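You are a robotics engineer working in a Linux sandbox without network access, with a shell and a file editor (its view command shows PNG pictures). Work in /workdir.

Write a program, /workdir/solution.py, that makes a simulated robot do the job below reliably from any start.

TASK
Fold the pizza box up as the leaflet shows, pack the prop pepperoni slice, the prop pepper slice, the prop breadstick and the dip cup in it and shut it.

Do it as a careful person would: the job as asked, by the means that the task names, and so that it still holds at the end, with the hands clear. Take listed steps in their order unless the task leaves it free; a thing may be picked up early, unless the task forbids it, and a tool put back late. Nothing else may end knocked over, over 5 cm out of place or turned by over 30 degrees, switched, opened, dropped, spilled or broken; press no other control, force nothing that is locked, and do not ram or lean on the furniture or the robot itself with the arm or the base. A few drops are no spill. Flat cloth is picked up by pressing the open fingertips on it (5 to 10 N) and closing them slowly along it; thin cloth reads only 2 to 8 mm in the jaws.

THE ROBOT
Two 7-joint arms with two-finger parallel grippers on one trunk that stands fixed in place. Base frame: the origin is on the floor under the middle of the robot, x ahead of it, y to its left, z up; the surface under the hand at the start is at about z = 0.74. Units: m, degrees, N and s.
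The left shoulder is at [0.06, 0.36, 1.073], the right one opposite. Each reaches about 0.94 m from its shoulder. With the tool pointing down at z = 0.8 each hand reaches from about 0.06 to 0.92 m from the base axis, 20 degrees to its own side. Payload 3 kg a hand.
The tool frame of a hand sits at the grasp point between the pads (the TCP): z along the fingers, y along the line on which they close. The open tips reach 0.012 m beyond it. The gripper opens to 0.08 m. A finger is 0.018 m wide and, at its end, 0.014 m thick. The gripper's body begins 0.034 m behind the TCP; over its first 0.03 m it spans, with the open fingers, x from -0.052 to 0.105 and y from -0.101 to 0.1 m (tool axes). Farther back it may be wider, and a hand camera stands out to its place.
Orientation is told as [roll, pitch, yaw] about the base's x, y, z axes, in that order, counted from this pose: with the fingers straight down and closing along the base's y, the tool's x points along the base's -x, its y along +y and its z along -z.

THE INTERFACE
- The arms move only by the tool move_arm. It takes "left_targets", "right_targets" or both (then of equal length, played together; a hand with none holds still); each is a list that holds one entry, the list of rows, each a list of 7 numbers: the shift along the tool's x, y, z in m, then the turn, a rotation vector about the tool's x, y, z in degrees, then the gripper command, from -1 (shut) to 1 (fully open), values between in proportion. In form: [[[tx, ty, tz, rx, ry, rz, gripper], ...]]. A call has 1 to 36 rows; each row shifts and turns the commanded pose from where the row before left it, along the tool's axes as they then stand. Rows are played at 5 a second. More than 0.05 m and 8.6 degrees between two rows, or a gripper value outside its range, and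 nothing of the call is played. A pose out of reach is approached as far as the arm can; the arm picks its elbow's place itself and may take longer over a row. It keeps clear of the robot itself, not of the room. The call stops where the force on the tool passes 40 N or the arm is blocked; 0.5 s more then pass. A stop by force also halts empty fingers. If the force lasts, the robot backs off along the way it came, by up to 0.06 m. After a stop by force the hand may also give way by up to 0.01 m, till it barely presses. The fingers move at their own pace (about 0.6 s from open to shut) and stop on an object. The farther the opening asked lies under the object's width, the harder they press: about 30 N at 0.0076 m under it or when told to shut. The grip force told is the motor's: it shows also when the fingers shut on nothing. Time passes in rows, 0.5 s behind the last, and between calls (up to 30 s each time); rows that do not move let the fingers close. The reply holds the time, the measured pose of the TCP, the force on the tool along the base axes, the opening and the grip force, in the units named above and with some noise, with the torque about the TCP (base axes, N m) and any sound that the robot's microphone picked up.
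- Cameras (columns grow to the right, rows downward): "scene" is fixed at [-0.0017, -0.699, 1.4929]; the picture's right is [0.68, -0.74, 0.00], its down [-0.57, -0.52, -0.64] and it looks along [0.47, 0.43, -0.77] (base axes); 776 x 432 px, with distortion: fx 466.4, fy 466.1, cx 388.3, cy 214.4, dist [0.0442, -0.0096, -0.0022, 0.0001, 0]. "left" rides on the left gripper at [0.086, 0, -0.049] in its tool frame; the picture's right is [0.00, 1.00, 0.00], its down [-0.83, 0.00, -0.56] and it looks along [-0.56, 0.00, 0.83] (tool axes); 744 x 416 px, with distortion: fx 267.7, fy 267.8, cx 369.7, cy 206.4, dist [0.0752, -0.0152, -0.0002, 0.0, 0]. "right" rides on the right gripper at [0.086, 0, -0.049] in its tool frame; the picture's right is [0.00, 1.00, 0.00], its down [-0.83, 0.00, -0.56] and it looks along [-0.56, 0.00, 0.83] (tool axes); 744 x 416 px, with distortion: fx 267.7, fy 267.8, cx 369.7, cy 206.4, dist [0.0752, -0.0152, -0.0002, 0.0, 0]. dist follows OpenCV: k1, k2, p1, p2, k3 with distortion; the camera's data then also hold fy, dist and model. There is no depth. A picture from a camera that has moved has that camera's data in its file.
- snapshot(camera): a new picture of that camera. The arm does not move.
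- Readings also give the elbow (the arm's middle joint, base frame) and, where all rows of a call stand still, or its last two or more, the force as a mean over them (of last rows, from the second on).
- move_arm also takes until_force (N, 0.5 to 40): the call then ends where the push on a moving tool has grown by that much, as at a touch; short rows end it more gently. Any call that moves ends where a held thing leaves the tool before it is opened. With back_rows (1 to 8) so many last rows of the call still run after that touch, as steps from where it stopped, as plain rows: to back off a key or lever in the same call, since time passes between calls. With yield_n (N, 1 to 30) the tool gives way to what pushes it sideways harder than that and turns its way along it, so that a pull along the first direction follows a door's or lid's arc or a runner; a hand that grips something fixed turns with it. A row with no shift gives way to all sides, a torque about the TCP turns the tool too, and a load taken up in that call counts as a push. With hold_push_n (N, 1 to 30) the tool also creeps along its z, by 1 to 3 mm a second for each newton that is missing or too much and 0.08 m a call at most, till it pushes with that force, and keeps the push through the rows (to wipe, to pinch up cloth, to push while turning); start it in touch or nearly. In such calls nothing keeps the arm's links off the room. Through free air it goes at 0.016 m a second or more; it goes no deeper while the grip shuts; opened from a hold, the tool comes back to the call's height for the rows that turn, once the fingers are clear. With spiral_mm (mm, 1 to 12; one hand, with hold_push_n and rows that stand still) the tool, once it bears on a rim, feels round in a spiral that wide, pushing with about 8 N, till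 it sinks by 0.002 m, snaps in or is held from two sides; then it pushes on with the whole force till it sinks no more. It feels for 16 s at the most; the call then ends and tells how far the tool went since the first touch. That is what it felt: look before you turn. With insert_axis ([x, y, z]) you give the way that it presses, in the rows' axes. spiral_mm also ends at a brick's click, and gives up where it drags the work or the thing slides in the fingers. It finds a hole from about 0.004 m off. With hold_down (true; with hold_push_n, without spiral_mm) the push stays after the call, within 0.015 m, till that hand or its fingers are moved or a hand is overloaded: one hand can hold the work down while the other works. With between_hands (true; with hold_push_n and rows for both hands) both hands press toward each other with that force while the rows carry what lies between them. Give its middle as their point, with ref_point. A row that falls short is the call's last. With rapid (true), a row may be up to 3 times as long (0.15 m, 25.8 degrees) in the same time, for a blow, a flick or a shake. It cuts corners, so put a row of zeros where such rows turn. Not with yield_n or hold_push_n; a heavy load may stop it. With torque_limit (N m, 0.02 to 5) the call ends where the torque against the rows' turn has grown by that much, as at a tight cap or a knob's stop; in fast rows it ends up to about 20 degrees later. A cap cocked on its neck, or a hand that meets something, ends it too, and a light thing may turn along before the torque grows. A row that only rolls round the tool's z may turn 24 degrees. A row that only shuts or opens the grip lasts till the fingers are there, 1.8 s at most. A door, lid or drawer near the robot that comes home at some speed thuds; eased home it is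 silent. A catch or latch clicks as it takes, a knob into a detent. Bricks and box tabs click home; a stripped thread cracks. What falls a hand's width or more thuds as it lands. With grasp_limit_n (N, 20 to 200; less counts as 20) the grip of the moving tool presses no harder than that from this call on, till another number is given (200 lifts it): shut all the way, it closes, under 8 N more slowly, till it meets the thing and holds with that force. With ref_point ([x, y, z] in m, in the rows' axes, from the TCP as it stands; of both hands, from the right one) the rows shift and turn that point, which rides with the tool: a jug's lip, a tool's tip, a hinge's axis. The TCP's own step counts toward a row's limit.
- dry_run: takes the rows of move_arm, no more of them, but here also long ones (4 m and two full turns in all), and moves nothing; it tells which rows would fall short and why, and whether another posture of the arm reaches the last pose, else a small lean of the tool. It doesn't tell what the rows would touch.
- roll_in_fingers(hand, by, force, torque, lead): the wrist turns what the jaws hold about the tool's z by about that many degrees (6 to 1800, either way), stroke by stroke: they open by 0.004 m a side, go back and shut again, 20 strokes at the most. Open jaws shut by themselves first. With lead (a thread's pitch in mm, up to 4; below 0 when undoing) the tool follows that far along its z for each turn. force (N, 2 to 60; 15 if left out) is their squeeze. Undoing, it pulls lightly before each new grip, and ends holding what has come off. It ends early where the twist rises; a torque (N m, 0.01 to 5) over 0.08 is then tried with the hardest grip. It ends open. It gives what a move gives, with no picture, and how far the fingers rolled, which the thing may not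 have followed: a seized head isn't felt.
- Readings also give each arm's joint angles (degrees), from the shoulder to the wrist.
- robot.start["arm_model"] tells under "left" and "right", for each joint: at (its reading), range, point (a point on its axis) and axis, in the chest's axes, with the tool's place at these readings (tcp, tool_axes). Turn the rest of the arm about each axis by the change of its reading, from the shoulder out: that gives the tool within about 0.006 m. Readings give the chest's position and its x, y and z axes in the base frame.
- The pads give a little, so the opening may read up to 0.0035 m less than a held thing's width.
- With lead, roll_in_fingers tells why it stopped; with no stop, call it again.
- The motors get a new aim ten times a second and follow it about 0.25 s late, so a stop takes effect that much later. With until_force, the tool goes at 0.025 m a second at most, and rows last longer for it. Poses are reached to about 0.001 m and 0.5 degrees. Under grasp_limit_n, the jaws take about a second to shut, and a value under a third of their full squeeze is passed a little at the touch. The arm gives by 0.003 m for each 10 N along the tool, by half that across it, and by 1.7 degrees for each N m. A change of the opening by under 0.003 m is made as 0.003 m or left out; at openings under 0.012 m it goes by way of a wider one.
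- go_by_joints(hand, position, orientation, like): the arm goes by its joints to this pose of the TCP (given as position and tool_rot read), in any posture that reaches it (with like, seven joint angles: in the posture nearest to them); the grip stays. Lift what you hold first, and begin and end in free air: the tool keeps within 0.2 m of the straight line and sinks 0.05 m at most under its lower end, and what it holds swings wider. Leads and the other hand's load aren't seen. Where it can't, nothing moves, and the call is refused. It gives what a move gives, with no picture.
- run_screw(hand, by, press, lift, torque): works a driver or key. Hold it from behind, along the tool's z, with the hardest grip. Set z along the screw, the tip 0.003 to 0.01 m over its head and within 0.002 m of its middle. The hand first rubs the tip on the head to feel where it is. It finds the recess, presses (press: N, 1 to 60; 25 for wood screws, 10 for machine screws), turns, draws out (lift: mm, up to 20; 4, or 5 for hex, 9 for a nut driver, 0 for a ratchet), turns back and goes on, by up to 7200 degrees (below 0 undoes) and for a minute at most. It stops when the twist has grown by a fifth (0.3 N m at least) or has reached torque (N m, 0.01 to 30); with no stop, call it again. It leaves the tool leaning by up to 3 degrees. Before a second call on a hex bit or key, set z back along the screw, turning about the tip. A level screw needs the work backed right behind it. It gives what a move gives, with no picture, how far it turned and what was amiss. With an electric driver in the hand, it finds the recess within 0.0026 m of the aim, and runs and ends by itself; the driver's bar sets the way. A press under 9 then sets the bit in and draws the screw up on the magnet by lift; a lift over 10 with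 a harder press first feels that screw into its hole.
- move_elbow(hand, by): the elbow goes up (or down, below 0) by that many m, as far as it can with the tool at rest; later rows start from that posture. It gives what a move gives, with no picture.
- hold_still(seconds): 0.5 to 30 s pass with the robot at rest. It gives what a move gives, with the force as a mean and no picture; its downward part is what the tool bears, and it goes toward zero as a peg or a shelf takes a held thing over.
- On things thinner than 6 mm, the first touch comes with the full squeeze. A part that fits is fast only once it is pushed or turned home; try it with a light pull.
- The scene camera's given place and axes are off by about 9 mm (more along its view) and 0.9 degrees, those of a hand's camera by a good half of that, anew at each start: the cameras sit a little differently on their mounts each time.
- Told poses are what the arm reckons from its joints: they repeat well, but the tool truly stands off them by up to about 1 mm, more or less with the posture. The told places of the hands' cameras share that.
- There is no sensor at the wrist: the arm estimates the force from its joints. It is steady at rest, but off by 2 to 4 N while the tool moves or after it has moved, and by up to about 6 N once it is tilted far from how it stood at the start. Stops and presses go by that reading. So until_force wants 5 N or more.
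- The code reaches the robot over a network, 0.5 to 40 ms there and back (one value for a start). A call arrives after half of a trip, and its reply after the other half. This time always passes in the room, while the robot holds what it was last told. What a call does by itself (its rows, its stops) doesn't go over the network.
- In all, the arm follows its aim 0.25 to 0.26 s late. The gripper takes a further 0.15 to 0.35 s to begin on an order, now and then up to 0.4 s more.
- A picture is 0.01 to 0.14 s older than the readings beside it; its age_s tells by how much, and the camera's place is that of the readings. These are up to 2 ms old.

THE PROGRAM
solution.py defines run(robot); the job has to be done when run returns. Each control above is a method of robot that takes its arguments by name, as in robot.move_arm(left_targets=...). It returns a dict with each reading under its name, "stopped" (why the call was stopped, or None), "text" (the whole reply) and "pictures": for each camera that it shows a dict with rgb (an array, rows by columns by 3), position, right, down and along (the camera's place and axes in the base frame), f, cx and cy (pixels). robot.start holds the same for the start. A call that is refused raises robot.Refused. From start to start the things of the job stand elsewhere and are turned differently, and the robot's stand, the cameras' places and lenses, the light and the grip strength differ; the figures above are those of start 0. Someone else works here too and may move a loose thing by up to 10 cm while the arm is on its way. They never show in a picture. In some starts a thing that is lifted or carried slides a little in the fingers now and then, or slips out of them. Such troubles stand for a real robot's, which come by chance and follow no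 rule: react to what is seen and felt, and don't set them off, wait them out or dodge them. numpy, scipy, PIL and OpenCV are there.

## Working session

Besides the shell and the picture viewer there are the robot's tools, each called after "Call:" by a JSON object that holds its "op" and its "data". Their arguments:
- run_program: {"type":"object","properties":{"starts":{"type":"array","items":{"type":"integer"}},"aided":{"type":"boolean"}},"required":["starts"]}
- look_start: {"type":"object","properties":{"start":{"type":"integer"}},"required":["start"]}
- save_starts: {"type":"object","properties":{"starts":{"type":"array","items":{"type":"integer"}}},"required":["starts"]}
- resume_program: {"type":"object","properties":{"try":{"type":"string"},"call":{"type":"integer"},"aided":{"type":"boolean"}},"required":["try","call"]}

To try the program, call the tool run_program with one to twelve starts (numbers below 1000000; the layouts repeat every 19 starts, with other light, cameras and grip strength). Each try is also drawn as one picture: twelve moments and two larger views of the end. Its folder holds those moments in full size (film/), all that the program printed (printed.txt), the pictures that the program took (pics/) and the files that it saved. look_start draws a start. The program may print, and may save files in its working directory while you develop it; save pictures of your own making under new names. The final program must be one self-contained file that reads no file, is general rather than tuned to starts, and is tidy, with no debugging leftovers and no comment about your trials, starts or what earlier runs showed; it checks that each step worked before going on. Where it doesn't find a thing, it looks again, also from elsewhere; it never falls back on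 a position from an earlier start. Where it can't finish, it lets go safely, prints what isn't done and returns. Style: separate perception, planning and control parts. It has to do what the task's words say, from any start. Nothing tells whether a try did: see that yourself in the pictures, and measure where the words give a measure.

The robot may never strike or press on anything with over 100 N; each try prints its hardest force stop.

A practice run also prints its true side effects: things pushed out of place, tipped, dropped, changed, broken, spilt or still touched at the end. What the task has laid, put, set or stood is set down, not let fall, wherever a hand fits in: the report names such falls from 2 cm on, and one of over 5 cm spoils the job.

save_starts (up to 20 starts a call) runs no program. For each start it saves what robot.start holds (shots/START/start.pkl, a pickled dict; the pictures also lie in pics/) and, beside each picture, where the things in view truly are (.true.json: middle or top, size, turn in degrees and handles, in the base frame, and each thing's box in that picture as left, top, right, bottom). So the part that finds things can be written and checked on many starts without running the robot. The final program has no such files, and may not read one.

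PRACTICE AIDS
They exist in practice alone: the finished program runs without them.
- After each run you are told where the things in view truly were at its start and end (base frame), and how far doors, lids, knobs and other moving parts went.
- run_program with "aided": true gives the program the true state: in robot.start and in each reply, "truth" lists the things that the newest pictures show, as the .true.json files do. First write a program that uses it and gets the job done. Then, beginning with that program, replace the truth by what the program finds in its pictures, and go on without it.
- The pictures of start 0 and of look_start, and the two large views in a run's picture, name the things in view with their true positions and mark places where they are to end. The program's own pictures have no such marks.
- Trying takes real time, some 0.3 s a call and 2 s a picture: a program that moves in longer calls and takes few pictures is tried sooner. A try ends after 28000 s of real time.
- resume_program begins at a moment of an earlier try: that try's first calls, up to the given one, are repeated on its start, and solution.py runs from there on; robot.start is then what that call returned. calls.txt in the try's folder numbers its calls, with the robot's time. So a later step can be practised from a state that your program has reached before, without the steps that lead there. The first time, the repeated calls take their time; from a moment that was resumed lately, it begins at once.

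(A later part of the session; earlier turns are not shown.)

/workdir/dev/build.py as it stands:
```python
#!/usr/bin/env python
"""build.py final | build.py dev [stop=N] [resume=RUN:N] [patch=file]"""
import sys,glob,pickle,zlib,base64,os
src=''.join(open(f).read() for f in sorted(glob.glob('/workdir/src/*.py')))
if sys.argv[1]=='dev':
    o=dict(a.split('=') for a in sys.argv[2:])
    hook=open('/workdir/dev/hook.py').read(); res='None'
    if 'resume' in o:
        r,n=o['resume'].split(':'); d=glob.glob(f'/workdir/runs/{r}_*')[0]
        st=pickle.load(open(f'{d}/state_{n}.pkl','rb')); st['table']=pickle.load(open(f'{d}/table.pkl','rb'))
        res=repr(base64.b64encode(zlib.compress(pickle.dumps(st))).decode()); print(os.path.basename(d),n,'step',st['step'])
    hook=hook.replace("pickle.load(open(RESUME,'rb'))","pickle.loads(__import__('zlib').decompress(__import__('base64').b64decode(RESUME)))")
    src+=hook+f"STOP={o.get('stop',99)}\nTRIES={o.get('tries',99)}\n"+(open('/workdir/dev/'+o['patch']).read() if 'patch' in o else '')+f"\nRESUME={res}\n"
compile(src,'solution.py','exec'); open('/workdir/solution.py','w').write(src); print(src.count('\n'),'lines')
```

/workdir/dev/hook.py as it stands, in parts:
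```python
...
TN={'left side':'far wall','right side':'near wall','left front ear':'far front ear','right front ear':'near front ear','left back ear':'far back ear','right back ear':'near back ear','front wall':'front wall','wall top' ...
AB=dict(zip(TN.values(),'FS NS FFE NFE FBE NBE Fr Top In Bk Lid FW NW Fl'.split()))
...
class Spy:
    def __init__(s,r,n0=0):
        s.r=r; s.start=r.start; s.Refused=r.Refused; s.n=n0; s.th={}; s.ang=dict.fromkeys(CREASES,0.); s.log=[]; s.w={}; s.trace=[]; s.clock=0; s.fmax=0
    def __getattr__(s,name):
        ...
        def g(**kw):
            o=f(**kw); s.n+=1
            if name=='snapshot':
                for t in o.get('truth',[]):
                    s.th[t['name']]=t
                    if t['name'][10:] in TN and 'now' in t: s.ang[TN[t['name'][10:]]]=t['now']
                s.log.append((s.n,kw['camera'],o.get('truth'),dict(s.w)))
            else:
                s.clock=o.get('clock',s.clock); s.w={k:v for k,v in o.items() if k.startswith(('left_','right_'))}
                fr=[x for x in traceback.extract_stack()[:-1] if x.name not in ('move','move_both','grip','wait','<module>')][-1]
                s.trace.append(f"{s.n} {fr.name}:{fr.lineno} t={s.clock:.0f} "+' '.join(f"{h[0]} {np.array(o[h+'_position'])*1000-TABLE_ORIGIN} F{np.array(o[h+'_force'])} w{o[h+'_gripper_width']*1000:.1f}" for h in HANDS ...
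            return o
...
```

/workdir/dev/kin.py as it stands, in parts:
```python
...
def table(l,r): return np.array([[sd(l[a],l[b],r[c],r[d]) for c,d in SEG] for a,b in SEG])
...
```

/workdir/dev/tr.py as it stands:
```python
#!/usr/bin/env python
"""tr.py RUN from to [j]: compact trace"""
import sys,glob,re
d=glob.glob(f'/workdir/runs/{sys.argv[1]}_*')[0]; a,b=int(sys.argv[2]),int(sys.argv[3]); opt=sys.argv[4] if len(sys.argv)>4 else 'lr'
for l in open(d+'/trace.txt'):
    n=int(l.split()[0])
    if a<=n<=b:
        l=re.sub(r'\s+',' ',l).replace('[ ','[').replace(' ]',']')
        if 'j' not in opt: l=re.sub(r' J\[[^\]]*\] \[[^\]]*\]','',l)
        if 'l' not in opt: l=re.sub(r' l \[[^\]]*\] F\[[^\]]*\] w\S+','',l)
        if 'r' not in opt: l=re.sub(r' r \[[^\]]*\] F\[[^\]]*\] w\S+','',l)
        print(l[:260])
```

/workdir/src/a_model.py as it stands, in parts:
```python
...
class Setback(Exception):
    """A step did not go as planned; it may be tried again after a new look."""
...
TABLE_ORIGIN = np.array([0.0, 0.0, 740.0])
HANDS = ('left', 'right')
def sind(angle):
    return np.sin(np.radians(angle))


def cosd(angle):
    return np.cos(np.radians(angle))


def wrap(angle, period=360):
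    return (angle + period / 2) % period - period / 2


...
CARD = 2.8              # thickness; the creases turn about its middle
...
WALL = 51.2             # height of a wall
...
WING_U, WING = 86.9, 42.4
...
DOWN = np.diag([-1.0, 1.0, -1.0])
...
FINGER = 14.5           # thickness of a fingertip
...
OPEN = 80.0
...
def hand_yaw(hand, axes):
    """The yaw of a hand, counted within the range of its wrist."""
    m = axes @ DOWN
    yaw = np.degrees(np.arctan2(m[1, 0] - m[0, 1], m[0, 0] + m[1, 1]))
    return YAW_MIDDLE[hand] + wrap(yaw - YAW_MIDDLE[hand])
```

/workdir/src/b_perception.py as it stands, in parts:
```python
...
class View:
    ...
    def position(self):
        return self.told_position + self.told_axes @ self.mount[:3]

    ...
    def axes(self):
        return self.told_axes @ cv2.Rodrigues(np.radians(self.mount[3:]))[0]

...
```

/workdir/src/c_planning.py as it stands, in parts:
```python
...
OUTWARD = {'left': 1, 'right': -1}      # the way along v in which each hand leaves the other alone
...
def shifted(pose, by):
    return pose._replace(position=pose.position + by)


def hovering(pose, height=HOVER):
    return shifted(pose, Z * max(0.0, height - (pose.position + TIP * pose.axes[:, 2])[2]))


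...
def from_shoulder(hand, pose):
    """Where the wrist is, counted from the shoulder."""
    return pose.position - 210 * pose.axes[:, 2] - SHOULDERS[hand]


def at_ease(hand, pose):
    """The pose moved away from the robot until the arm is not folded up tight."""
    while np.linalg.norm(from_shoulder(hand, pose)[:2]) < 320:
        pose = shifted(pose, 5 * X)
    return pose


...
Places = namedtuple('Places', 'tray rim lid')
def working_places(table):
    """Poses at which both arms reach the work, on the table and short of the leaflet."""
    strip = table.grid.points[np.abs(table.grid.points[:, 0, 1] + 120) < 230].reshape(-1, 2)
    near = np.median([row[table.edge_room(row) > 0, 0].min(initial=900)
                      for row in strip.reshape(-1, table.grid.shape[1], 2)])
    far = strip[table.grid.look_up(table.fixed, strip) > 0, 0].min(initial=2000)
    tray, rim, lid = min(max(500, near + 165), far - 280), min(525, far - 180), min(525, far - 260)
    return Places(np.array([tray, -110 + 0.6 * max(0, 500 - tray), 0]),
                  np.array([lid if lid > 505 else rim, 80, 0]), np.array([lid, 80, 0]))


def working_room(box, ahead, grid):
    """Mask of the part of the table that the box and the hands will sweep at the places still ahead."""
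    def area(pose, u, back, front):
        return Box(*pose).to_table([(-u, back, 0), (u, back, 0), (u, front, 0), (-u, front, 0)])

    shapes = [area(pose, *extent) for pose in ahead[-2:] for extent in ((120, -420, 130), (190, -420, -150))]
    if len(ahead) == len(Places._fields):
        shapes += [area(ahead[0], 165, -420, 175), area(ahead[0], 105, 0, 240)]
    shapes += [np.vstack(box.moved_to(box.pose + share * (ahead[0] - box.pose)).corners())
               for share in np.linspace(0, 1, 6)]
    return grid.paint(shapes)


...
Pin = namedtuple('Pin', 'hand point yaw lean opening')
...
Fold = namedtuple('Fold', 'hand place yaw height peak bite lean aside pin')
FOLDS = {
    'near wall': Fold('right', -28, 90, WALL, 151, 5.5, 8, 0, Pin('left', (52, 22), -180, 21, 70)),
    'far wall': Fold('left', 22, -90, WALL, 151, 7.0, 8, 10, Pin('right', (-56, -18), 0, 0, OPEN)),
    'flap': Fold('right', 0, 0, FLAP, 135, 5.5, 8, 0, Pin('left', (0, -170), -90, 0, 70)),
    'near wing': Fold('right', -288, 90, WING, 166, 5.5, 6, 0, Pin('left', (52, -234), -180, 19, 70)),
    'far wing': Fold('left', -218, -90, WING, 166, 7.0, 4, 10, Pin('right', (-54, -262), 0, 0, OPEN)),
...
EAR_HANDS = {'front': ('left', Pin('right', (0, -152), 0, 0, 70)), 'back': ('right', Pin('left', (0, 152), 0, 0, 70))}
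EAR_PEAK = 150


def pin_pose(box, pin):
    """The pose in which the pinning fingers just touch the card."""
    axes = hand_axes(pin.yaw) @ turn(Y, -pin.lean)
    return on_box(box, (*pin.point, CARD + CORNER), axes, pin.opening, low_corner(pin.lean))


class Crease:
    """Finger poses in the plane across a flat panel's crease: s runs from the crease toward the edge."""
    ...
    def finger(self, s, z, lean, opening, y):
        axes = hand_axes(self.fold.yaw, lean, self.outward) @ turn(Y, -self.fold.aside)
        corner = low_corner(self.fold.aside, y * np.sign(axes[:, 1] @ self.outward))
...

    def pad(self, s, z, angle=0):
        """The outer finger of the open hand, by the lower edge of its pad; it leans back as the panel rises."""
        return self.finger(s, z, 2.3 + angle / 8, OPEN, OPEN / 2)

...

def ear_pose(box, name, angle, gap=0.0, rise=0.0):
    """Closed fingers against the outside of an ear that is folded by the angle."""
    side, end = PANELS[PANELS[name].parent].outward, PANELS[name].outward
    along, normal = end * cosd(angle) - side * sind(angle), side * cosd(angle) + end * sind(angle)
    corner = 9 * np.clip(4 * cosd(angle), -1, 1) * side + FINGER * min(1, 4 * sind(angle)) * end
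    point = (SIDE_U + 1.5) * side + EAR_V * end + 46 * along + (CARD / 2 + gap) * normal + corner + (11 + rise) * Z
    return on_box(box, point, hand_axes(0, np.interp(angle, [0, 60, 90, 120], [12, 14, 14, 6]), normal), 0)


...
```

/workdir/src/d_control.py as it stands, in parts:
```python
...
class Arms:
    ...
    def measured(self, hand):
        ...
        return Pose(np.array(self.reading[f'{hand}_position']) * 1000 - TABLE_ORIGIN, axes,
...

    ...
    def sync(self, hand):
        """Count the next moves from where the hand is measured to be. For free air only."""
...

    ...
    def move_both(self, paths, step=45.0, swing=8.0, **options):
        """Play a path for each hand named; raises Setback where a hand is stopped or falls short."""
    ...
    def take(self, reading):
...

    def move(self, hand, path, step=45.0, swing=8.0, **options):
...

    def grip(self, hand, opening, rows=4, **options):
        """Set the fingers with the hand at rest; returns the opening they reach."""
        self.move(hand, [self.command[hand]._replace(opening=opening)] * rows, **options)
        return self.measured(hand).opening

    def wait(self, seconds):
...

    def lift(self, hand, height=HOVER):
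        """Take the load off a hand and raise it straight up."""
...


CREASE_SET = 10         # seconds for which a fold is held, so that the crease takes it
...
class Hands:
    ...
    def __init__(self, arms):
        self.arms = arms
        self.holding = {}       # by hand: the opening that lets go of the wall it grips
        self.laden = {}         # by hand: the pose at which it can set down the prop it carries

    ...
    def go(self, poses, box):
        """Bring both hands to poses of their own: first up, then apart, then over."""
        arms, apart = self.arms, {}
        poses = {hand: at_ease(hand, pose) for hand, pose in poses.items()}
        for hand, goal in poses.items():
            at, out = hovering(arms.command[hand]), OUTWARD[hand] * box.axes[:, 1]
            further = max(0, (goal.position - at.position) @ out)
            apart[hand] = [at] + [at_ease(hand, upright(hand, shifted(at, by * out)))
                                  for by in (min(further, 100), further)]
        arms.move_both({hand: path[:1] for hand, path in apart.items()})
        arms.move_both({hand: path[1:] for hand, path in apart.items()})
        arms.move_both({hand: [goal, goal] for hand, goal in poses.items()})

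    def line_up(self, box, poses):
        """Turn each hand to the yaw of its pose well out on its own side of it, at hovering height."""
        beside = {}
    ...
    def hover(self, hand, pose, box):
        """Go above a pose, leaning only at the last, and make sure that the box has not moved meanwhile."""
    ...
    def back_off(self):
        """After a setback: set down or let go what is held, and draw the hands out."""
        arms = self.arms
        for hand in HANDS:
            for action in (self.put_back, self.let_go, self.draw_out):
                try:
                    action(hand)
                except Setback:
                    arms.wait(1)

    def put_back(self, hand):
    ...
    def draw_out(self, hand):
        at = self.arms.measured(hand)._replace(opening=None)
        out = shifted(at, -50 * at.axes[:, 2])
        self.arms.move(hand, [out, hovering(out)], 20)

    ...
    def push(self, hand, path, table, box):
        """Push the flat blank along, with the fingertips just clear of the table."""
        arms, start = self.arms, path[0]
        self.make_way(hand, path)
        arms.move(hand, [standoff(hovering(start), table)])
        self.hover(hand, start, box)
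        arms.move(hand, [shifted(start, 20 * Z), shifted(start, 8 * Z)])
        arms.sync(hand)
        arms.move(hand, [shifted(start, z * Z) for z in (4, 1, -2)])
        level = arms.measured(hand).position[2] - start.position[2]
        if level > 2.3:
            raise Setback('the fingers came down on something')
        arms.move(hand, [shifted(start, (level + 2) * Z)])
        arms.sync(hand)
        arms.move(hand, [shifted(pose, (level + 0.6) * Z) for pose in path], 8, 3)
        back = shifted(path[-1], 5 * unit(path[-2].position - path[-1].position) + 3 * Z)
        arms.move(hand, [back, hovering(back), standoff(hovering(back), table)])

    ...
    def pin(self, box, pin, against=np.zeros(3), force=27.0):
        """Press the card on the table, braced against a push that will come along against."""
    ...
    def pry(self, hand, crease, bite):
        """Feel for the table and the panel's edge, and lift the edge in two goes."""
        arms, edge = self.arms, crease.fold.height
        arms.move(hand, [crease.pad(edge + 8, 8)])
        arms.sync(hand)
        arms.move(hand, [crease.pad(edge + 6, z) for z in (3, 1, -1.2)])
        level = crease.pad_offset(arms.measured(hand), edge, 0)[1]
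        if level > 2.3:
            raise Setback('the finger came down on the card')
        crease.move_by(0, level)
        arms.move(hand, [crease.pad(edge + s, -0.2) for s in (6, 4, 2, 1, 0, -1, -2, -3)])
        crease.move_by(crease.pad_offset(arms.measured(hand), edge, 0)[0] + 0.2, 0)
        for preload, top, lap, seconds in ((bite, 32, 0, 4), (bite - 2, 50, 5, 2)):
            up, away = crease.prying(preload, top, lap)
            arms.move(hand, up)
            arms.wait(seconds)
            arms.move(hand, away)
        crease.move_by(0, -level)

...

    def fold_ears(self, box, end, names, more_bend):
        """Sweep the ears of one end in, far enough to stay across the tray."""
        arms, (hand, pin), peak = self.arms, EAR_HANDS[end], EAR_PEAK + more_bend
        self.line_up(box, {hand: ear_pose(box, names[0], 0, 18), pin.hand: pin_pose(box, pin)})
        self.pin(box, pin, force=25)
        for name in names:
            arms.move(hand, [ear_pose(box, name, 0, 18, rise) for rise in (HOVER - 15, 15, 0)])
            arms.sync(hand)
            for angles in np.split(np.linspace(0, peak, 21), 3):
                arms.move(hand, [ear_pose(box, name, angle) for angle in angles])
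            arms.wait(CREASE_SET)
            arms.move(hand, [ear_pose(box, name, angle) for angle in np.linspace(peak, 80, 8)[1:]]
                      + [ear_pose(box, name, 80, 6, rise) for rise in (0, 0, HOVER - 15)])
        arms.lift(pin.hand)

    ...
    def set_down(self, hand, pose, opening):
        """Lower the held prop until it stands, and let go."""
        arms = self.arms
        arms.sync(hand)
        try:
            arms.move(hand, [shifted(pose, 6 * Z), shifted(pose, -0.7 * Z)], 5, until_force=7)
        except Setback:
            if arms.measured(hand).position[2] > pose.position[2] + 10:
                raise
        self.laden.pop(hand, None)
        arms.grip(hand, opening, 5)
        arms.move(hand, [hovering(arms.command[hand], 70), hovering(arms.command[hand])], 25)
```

```bash
cd /workdir
python - <<'EOF'
p='src/c_planning.py'; s=open(p).read()
old=s[s.index("    def pad(self, s, z, angle=0):"):s.index("def ear_pose")]
new='''    def pad(self, s, z):
        """The outer finger of the open hand, by the lower edge of its pad."""
        return self.finger(s, z, SKIM_LEAN, OPEN, OPEN / 2)

    def back(self, s, z, lean=SKIM_LEAN):
        """The closed hand, by the lower edge of the inner finger's back."""
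        return self.finger(s, z, lean, 0, -FINGER)

    def pad_offset(self, measured, s, z):
        """How far a measured pose is from pad(s, z), outward and upward."""
        gap = (measured.position - self.pad(s, z).position) @ self.box.axes
        return gap @ self.outward, gap[2]

    def move_by(self, s, z):
        self.origin = self.origin + s * self.outward + z * Z

    def prying(self, bite, top=32):
        """The pad bears on the edge and takes it up along its arc by friction, then lets go of it."""
        edge = self.fold.height
        path = [self.pad(edge - x, -0.2) for x in np.linspace(3, bite, 5)[1:]]
        path += [self.pad((edge - bite) * cosd(a), max(0.6, (edge - bite) * sind(a)))
                 for a in (2, 5, *np.linspace(10, top, 4))]
        z = (edge + 4) * sind(top)
        return path, [self.pad((edge + 4) * cosd(top), z), self.pad(edge + 8, z)]

    def bending(self, start, bite, peak):
        """The back of the closed fingers takes the panel on from the start to the peak, then comes back."""
        def on_edge(angle, bite):
            lap, lean = np.interp(angle, [10, 45, 76], [6, 7, 11]), np.interp(angle, [10, 45], [SKIM_LEAN, fold.lean])
            s, z = face(angle, edge - bite)
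            return self.back(s - lap * sind(lean), max(1.8, z - lap), lean)

        def face(angle, radius):
            return (radius * cosd(angle) + CARD / 2 * sind(angle),
                    radius * sind(angle) + CARD / 2 * (1 - cosd(angle)))

        fold, edge, radius = self.fold, self.fold.height, self.fold.height - 13
        path = [self.back(edge + 12, z) for z in (30, 30, 30, 30, 12)]
        path += [on_edge(start, x) for x in (-8, -4, -2, *np.linspace(-1, bite, 7))]
        path += [on_edge(a, np.interp(a, [35, 60], [bite, 0])) for a in np.linspace(start, 76, 14)[1:]]
        angles = np.linspace(90, peak, 6)
        path += [self.back(*face(a, radius), lean) for a, lean in zip(angles, np.linspace(fold.lean, 15, 6))]
        return path, path[-2:-7:-2] + [self.back(s * edge, radius, fold.lean) for s in (0.4, 0.6)]


'''
s=s.replace(old,new)
s=s.replace("EAR_PEAK = 150\n","EAR_PEAK = 150\nSKIM_LEAN = 2.3         # just enough to keep the inner finger off the card\n")
s=s.replace("Fold('right', -28, 90, WALL, 151, 5.5, 8, 0, Pin('left', (52, 22), -180, 21, 70))","Fold('right', -25, 90, WALL, 151, 6.0, 8, 0, Pin('left', (54, 20), -180, 24, 70))")
s=s.replace("Fold('right', -288, 90, WING, 166, 5.5, 6, 0, Pin('left', (52, -234), -180, 19, 70))","Fold('right', -280, 90, WING, 166, 6.0, 6, 0, Pin('left', (54, -235), -180, 23, 70))")
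s=s.replace("np.interp(angle, [0, 60, 90, 120], [12, 14, 14, 6])","np.interp(angle, [0, 60, 90, 120], [6, 14, 14, 6])")
old=s[s.index("    tray, rim, lid = min("):s.index("def working_room")]
s=s.replace(old,'''    tray, rim = min(max(500, near + 165), far - 280), max(495, near + 155)
    y = 95 + 1.2 * (rim - 495)
    return Places(np.array([tray, -110 + 1.2 * max(0, 500 - tray), 0]),
                  np.array([rim, y, 0]), np.array([min(rim, far - 255), y, 0]))


''')
s=s.replace('''def at_ease(hand, pose):''','''def plain_posture(hand, pose):
    """Joint angles near those with which the arm takes an upright pose with its elbow on top."""
    wrist, mirror = from_shoulder(hand, pose), -OUTWARD[hand]
    bearing = np.degrees(np.arctan2(wrist[1], wrist[0]))
    return [mirror * bearing, 0, 0, 140, 0, 45, mirror * (bearing - hand_yaw(hand, pose.axes))]


def at_ease(hand, pose):''')
open(p,'w').write(s)

p='src/d_control.py'; s=open(p).read()
s=s.replace('''    def grip(self, hand, opening, rows=4, **options):''','''    def untwist(self, hand):
        """Bring the arm back to a plain posture, from which its joints drift as it works. For free air only."""
        joints, pose = self.reading[f'{hand}_joint angles'], self.command[hand]
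        if max(abs(joints[2]), abs(joints[4])) > 12:
            try:
                self.take(self.robot.go_by_joints(
                    hand=hand, position=((pose.position + TABLE_ORIGIN) / 1000).tolist(),
                    orientation=Rotation.from_matrix(pose.axes @ DOWN).as_euler('xyz', degrees=True).tolist(),
                    like=plain_posture(hand, pose)))
            except self.robot.Refused:
                return
            self.sync(hand)

    def grip(self, hand, opening, rows=4, **options):''')
s=s.replace('''        arms.move_both({hand: [goal, goal] for hand, goal in poses.items()})
''','''        arms.move_both({hand: [goal, goal] for hand, goal in poses.items()})
        for hand in poses:
            arms.untwist(hand)
''')
s=s.replace('''        arms = self.arms
        for hand in HANDS:
            for action in (self.put_back, self.let_go, self.draw_out):
                try:
                    action(hand)
                except Setback:
                    arms.wait(1)
''','''        for action in (self.ease_off, self.put_back, self.let_go, self.draw_out):
            for hand in HANDS:
                try:
                    action(hand)
                except Setback:
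                    self.arms.wait(1)

    def ease_off(self, hand):
        if hand in self.pressing:
            self.arms.move(hand, [shifted(self.arms.command[hand], self.pressing.pop(hand))], 8)
''')
s=s.replace('''        self.holding = {}       # by hand''','''        self.pressing = {}      # by hand: the shift that takes it off the panel it bends
        self.holding = {}       # by hand''')
s=s.replace('''        out = shifted(at, -50 * at.axes[:, 2])
        self.arms.move(hand, [out, hovering(out)], 20)''','''        out = shifted(at, -50 * at.axes[:, 2])
        self.arms.move(hand, [shifted(at, 3 * Z), out, hovering(out)], 20)''')
old=s[s.index("        arms.move(hand, [shifted(start, z * Z) for z in (4, 1, -2)])"):s.index("        if level > 2.3:\n            raise Setback('the fingers came down on something')")]
s=s.replace(old,'''        arms.touch(hand, [shifted(start, 3 * Z), shifted(start, -2.5 * Z)], 1)
        level = arms.measured(hand).position[2] - start.position[2]
''')
s=s.replace('''    def untwist(self, hand):''','''    def touch(self, hand, path, step, force=6):
        """Follow a path until the hand meets something."""
        try:
            self.move(hand, path, step, until_force=force)
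        except Setback:
            if not self.reading['stopped']:
                raise

    def untwist(self, hand):''')
old=s[s.index("        for preload, top, lap, seconds in"):s.index("    def fold_ears")]
new='''        up, away = crease.prying(bite)
        arms.move(hand, up)
        arms.wait(3)
        arms.move(hand, away)

    def fold(self, box, name, more_bite, more_bend):
        """Lift a panel off the table if it lies flat, and bend it far enough to stay up.

        The right wrist works under the left forearm, so it goes down first and comes up last.
        """
        arms, fold, crease = self.arms, FOLDS[name], Crease(box, name)
        hand, bite, angle = fold.hand, fold.bite + more_bite, box.angles[name]
        ready = crease.pad(fold.height + 8, 20) if angle < 12 else crease.back(fold.height + 12, 30)
        self.line_up(box, {hand: ready, fold.pin.hand: pin_pose(box, fold.pin)})
        if hand == 'right':
            self.hover(hand, ready, box)
            arms.move(hand, [ready])
        self.pin(box, fold.pin, -crease.outward)
        if hand == 'left':
            arms.move(hand, [hovering(ready), ready])
        self.pressing[hand] = 25 * box.axes @ crease.outward
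        if angle < 12:
            self.pry(hand, crease, bite)
        over, away = crease.bending(np.clip(angle - 4, 8, 60), bite - 1.5, fold.peak + more_bend)
        arms.move(hand, over)
        arms.wait(CREASE_SET)
        arms.move(hand, away)
        del self.pressing[hand]
        for hand in HANDS:
            arms.lift(hand)

'''
s=s.replace(old,new)
s=s.replace("and lift the edge in two goes.","and lift the edge so that it stays off the table.")
s=s.replace('''        try:
            arms.move(hand, [shifted(pose, 6 * Z), shifted(pose, -0.7 * Z)], 5, until_force=7)
        except Setback:
            if arms.measured(hand).position[2] > pose.position[2] + 10:
                raise
''','''        arms.touch(hand, [shifted(pose, 6 * Z), shifted(pose, -0.7 * Z)], 5, 7)
        if arms.measured(hand).position[2] > pose.position[2] + 10:
            raise Setback('the prop met something on its way down')
''')
open(p,'w').write(s)

p='dev/hook.py'; s=open(p).read()
s=s.replace("""                s.trace.append(f"{s.n} {fr.name}""","""                n=s.n; ch=''
                if s.aided and FULL:
                    for t in s.r.dry_run(left_targets=[[[0.]*7]]).get('truth',[]):
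                        k=TN.get(t['name'][10:])
                        if k and 'now' in t:
                            s.ang[k]=t['now']
                            if abs(t['now']-s.told.get(k,0))>1.5: s.told[k]=t['now']; ch+=f" {AB[k]}={t['now']:.0f}"
                        elif 'centre' in t and (t['name']=='pizza box' or not t['name'].startswith(('pizza','leaf'))):
                            c=np.array([*(np.array(t['centre'])*1000-TABLE_ORIGIN),t.get('yaw',0)]); k=t['name'].replace('prop ','')[:9]
                            if np.abs(wrap(c-s.told.get(k,0*c))).max()>1.5: s.told[k]=c; ch+=f" {k}{np.int32(np.round(c))}"
                    s.n+=1
                s.trace.append(f"{n} {fr.name}""")
s=s.replace("""for h in HANDS)+' '+' | '.join(""","""for h in HANDS)+ch+' '+' | '.join(""")
s=s.replace("s.fmax=0","s.told={}; s.aided='truth' in r.start")
s=s.replace("if x.name not in ('move',","if x.name not in ('touch','move',")
open(p,'w').write(s)
p='dev/build.py'; s=open(p).read()
s=s.replace("""TRIES={o.get('tries',99)}\\n""","""TRIES={o.get('tries',99)}\\nFULL={o.get('full',1)}\\n""")
open(p,'w').write(s)
EOF
python dev/build.py dev resume=071:133 tries=2; grep -n "s.n" dev/hook.py | head
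```

```text
071_start3 133 step 2
1852 lines
12:        s.r=r; s.start=r.start; s.Refused=r.Refused; s.n=n0; s.th={}; s.ang=dict.fromkeys(CREASES,0.); s.log=[]; s.w={}; s.trace=[]; s.clock=0; s.told={}; s.aided='truth' in r.start
13:    def __getattr__(s,name):
16:            o=f(**kw); s.n+=1
21:                s.log.append((s.n,kw['camera'],o.get('truth'),dict(s.w)))
25:                n=s.n; ch=''
35:                    s.n+=1
47:        y=np.degrees(np.arctan2((a0[:,0]*b0[:,1]-a0[:,1]*b0[:,0]).sum(),(a0*b0).sum()))
```

```bash
cd /workdir && ls && wc -l src/*.py
```

```text
dev
pics
runs
shots
solution.py
src
start0
v
  216 src/a_model.py
  393 src/b_perception.py
  408 src/c_planning.py
  430 src/d_control.py
  301 src/e_job.py
 1748 total
```

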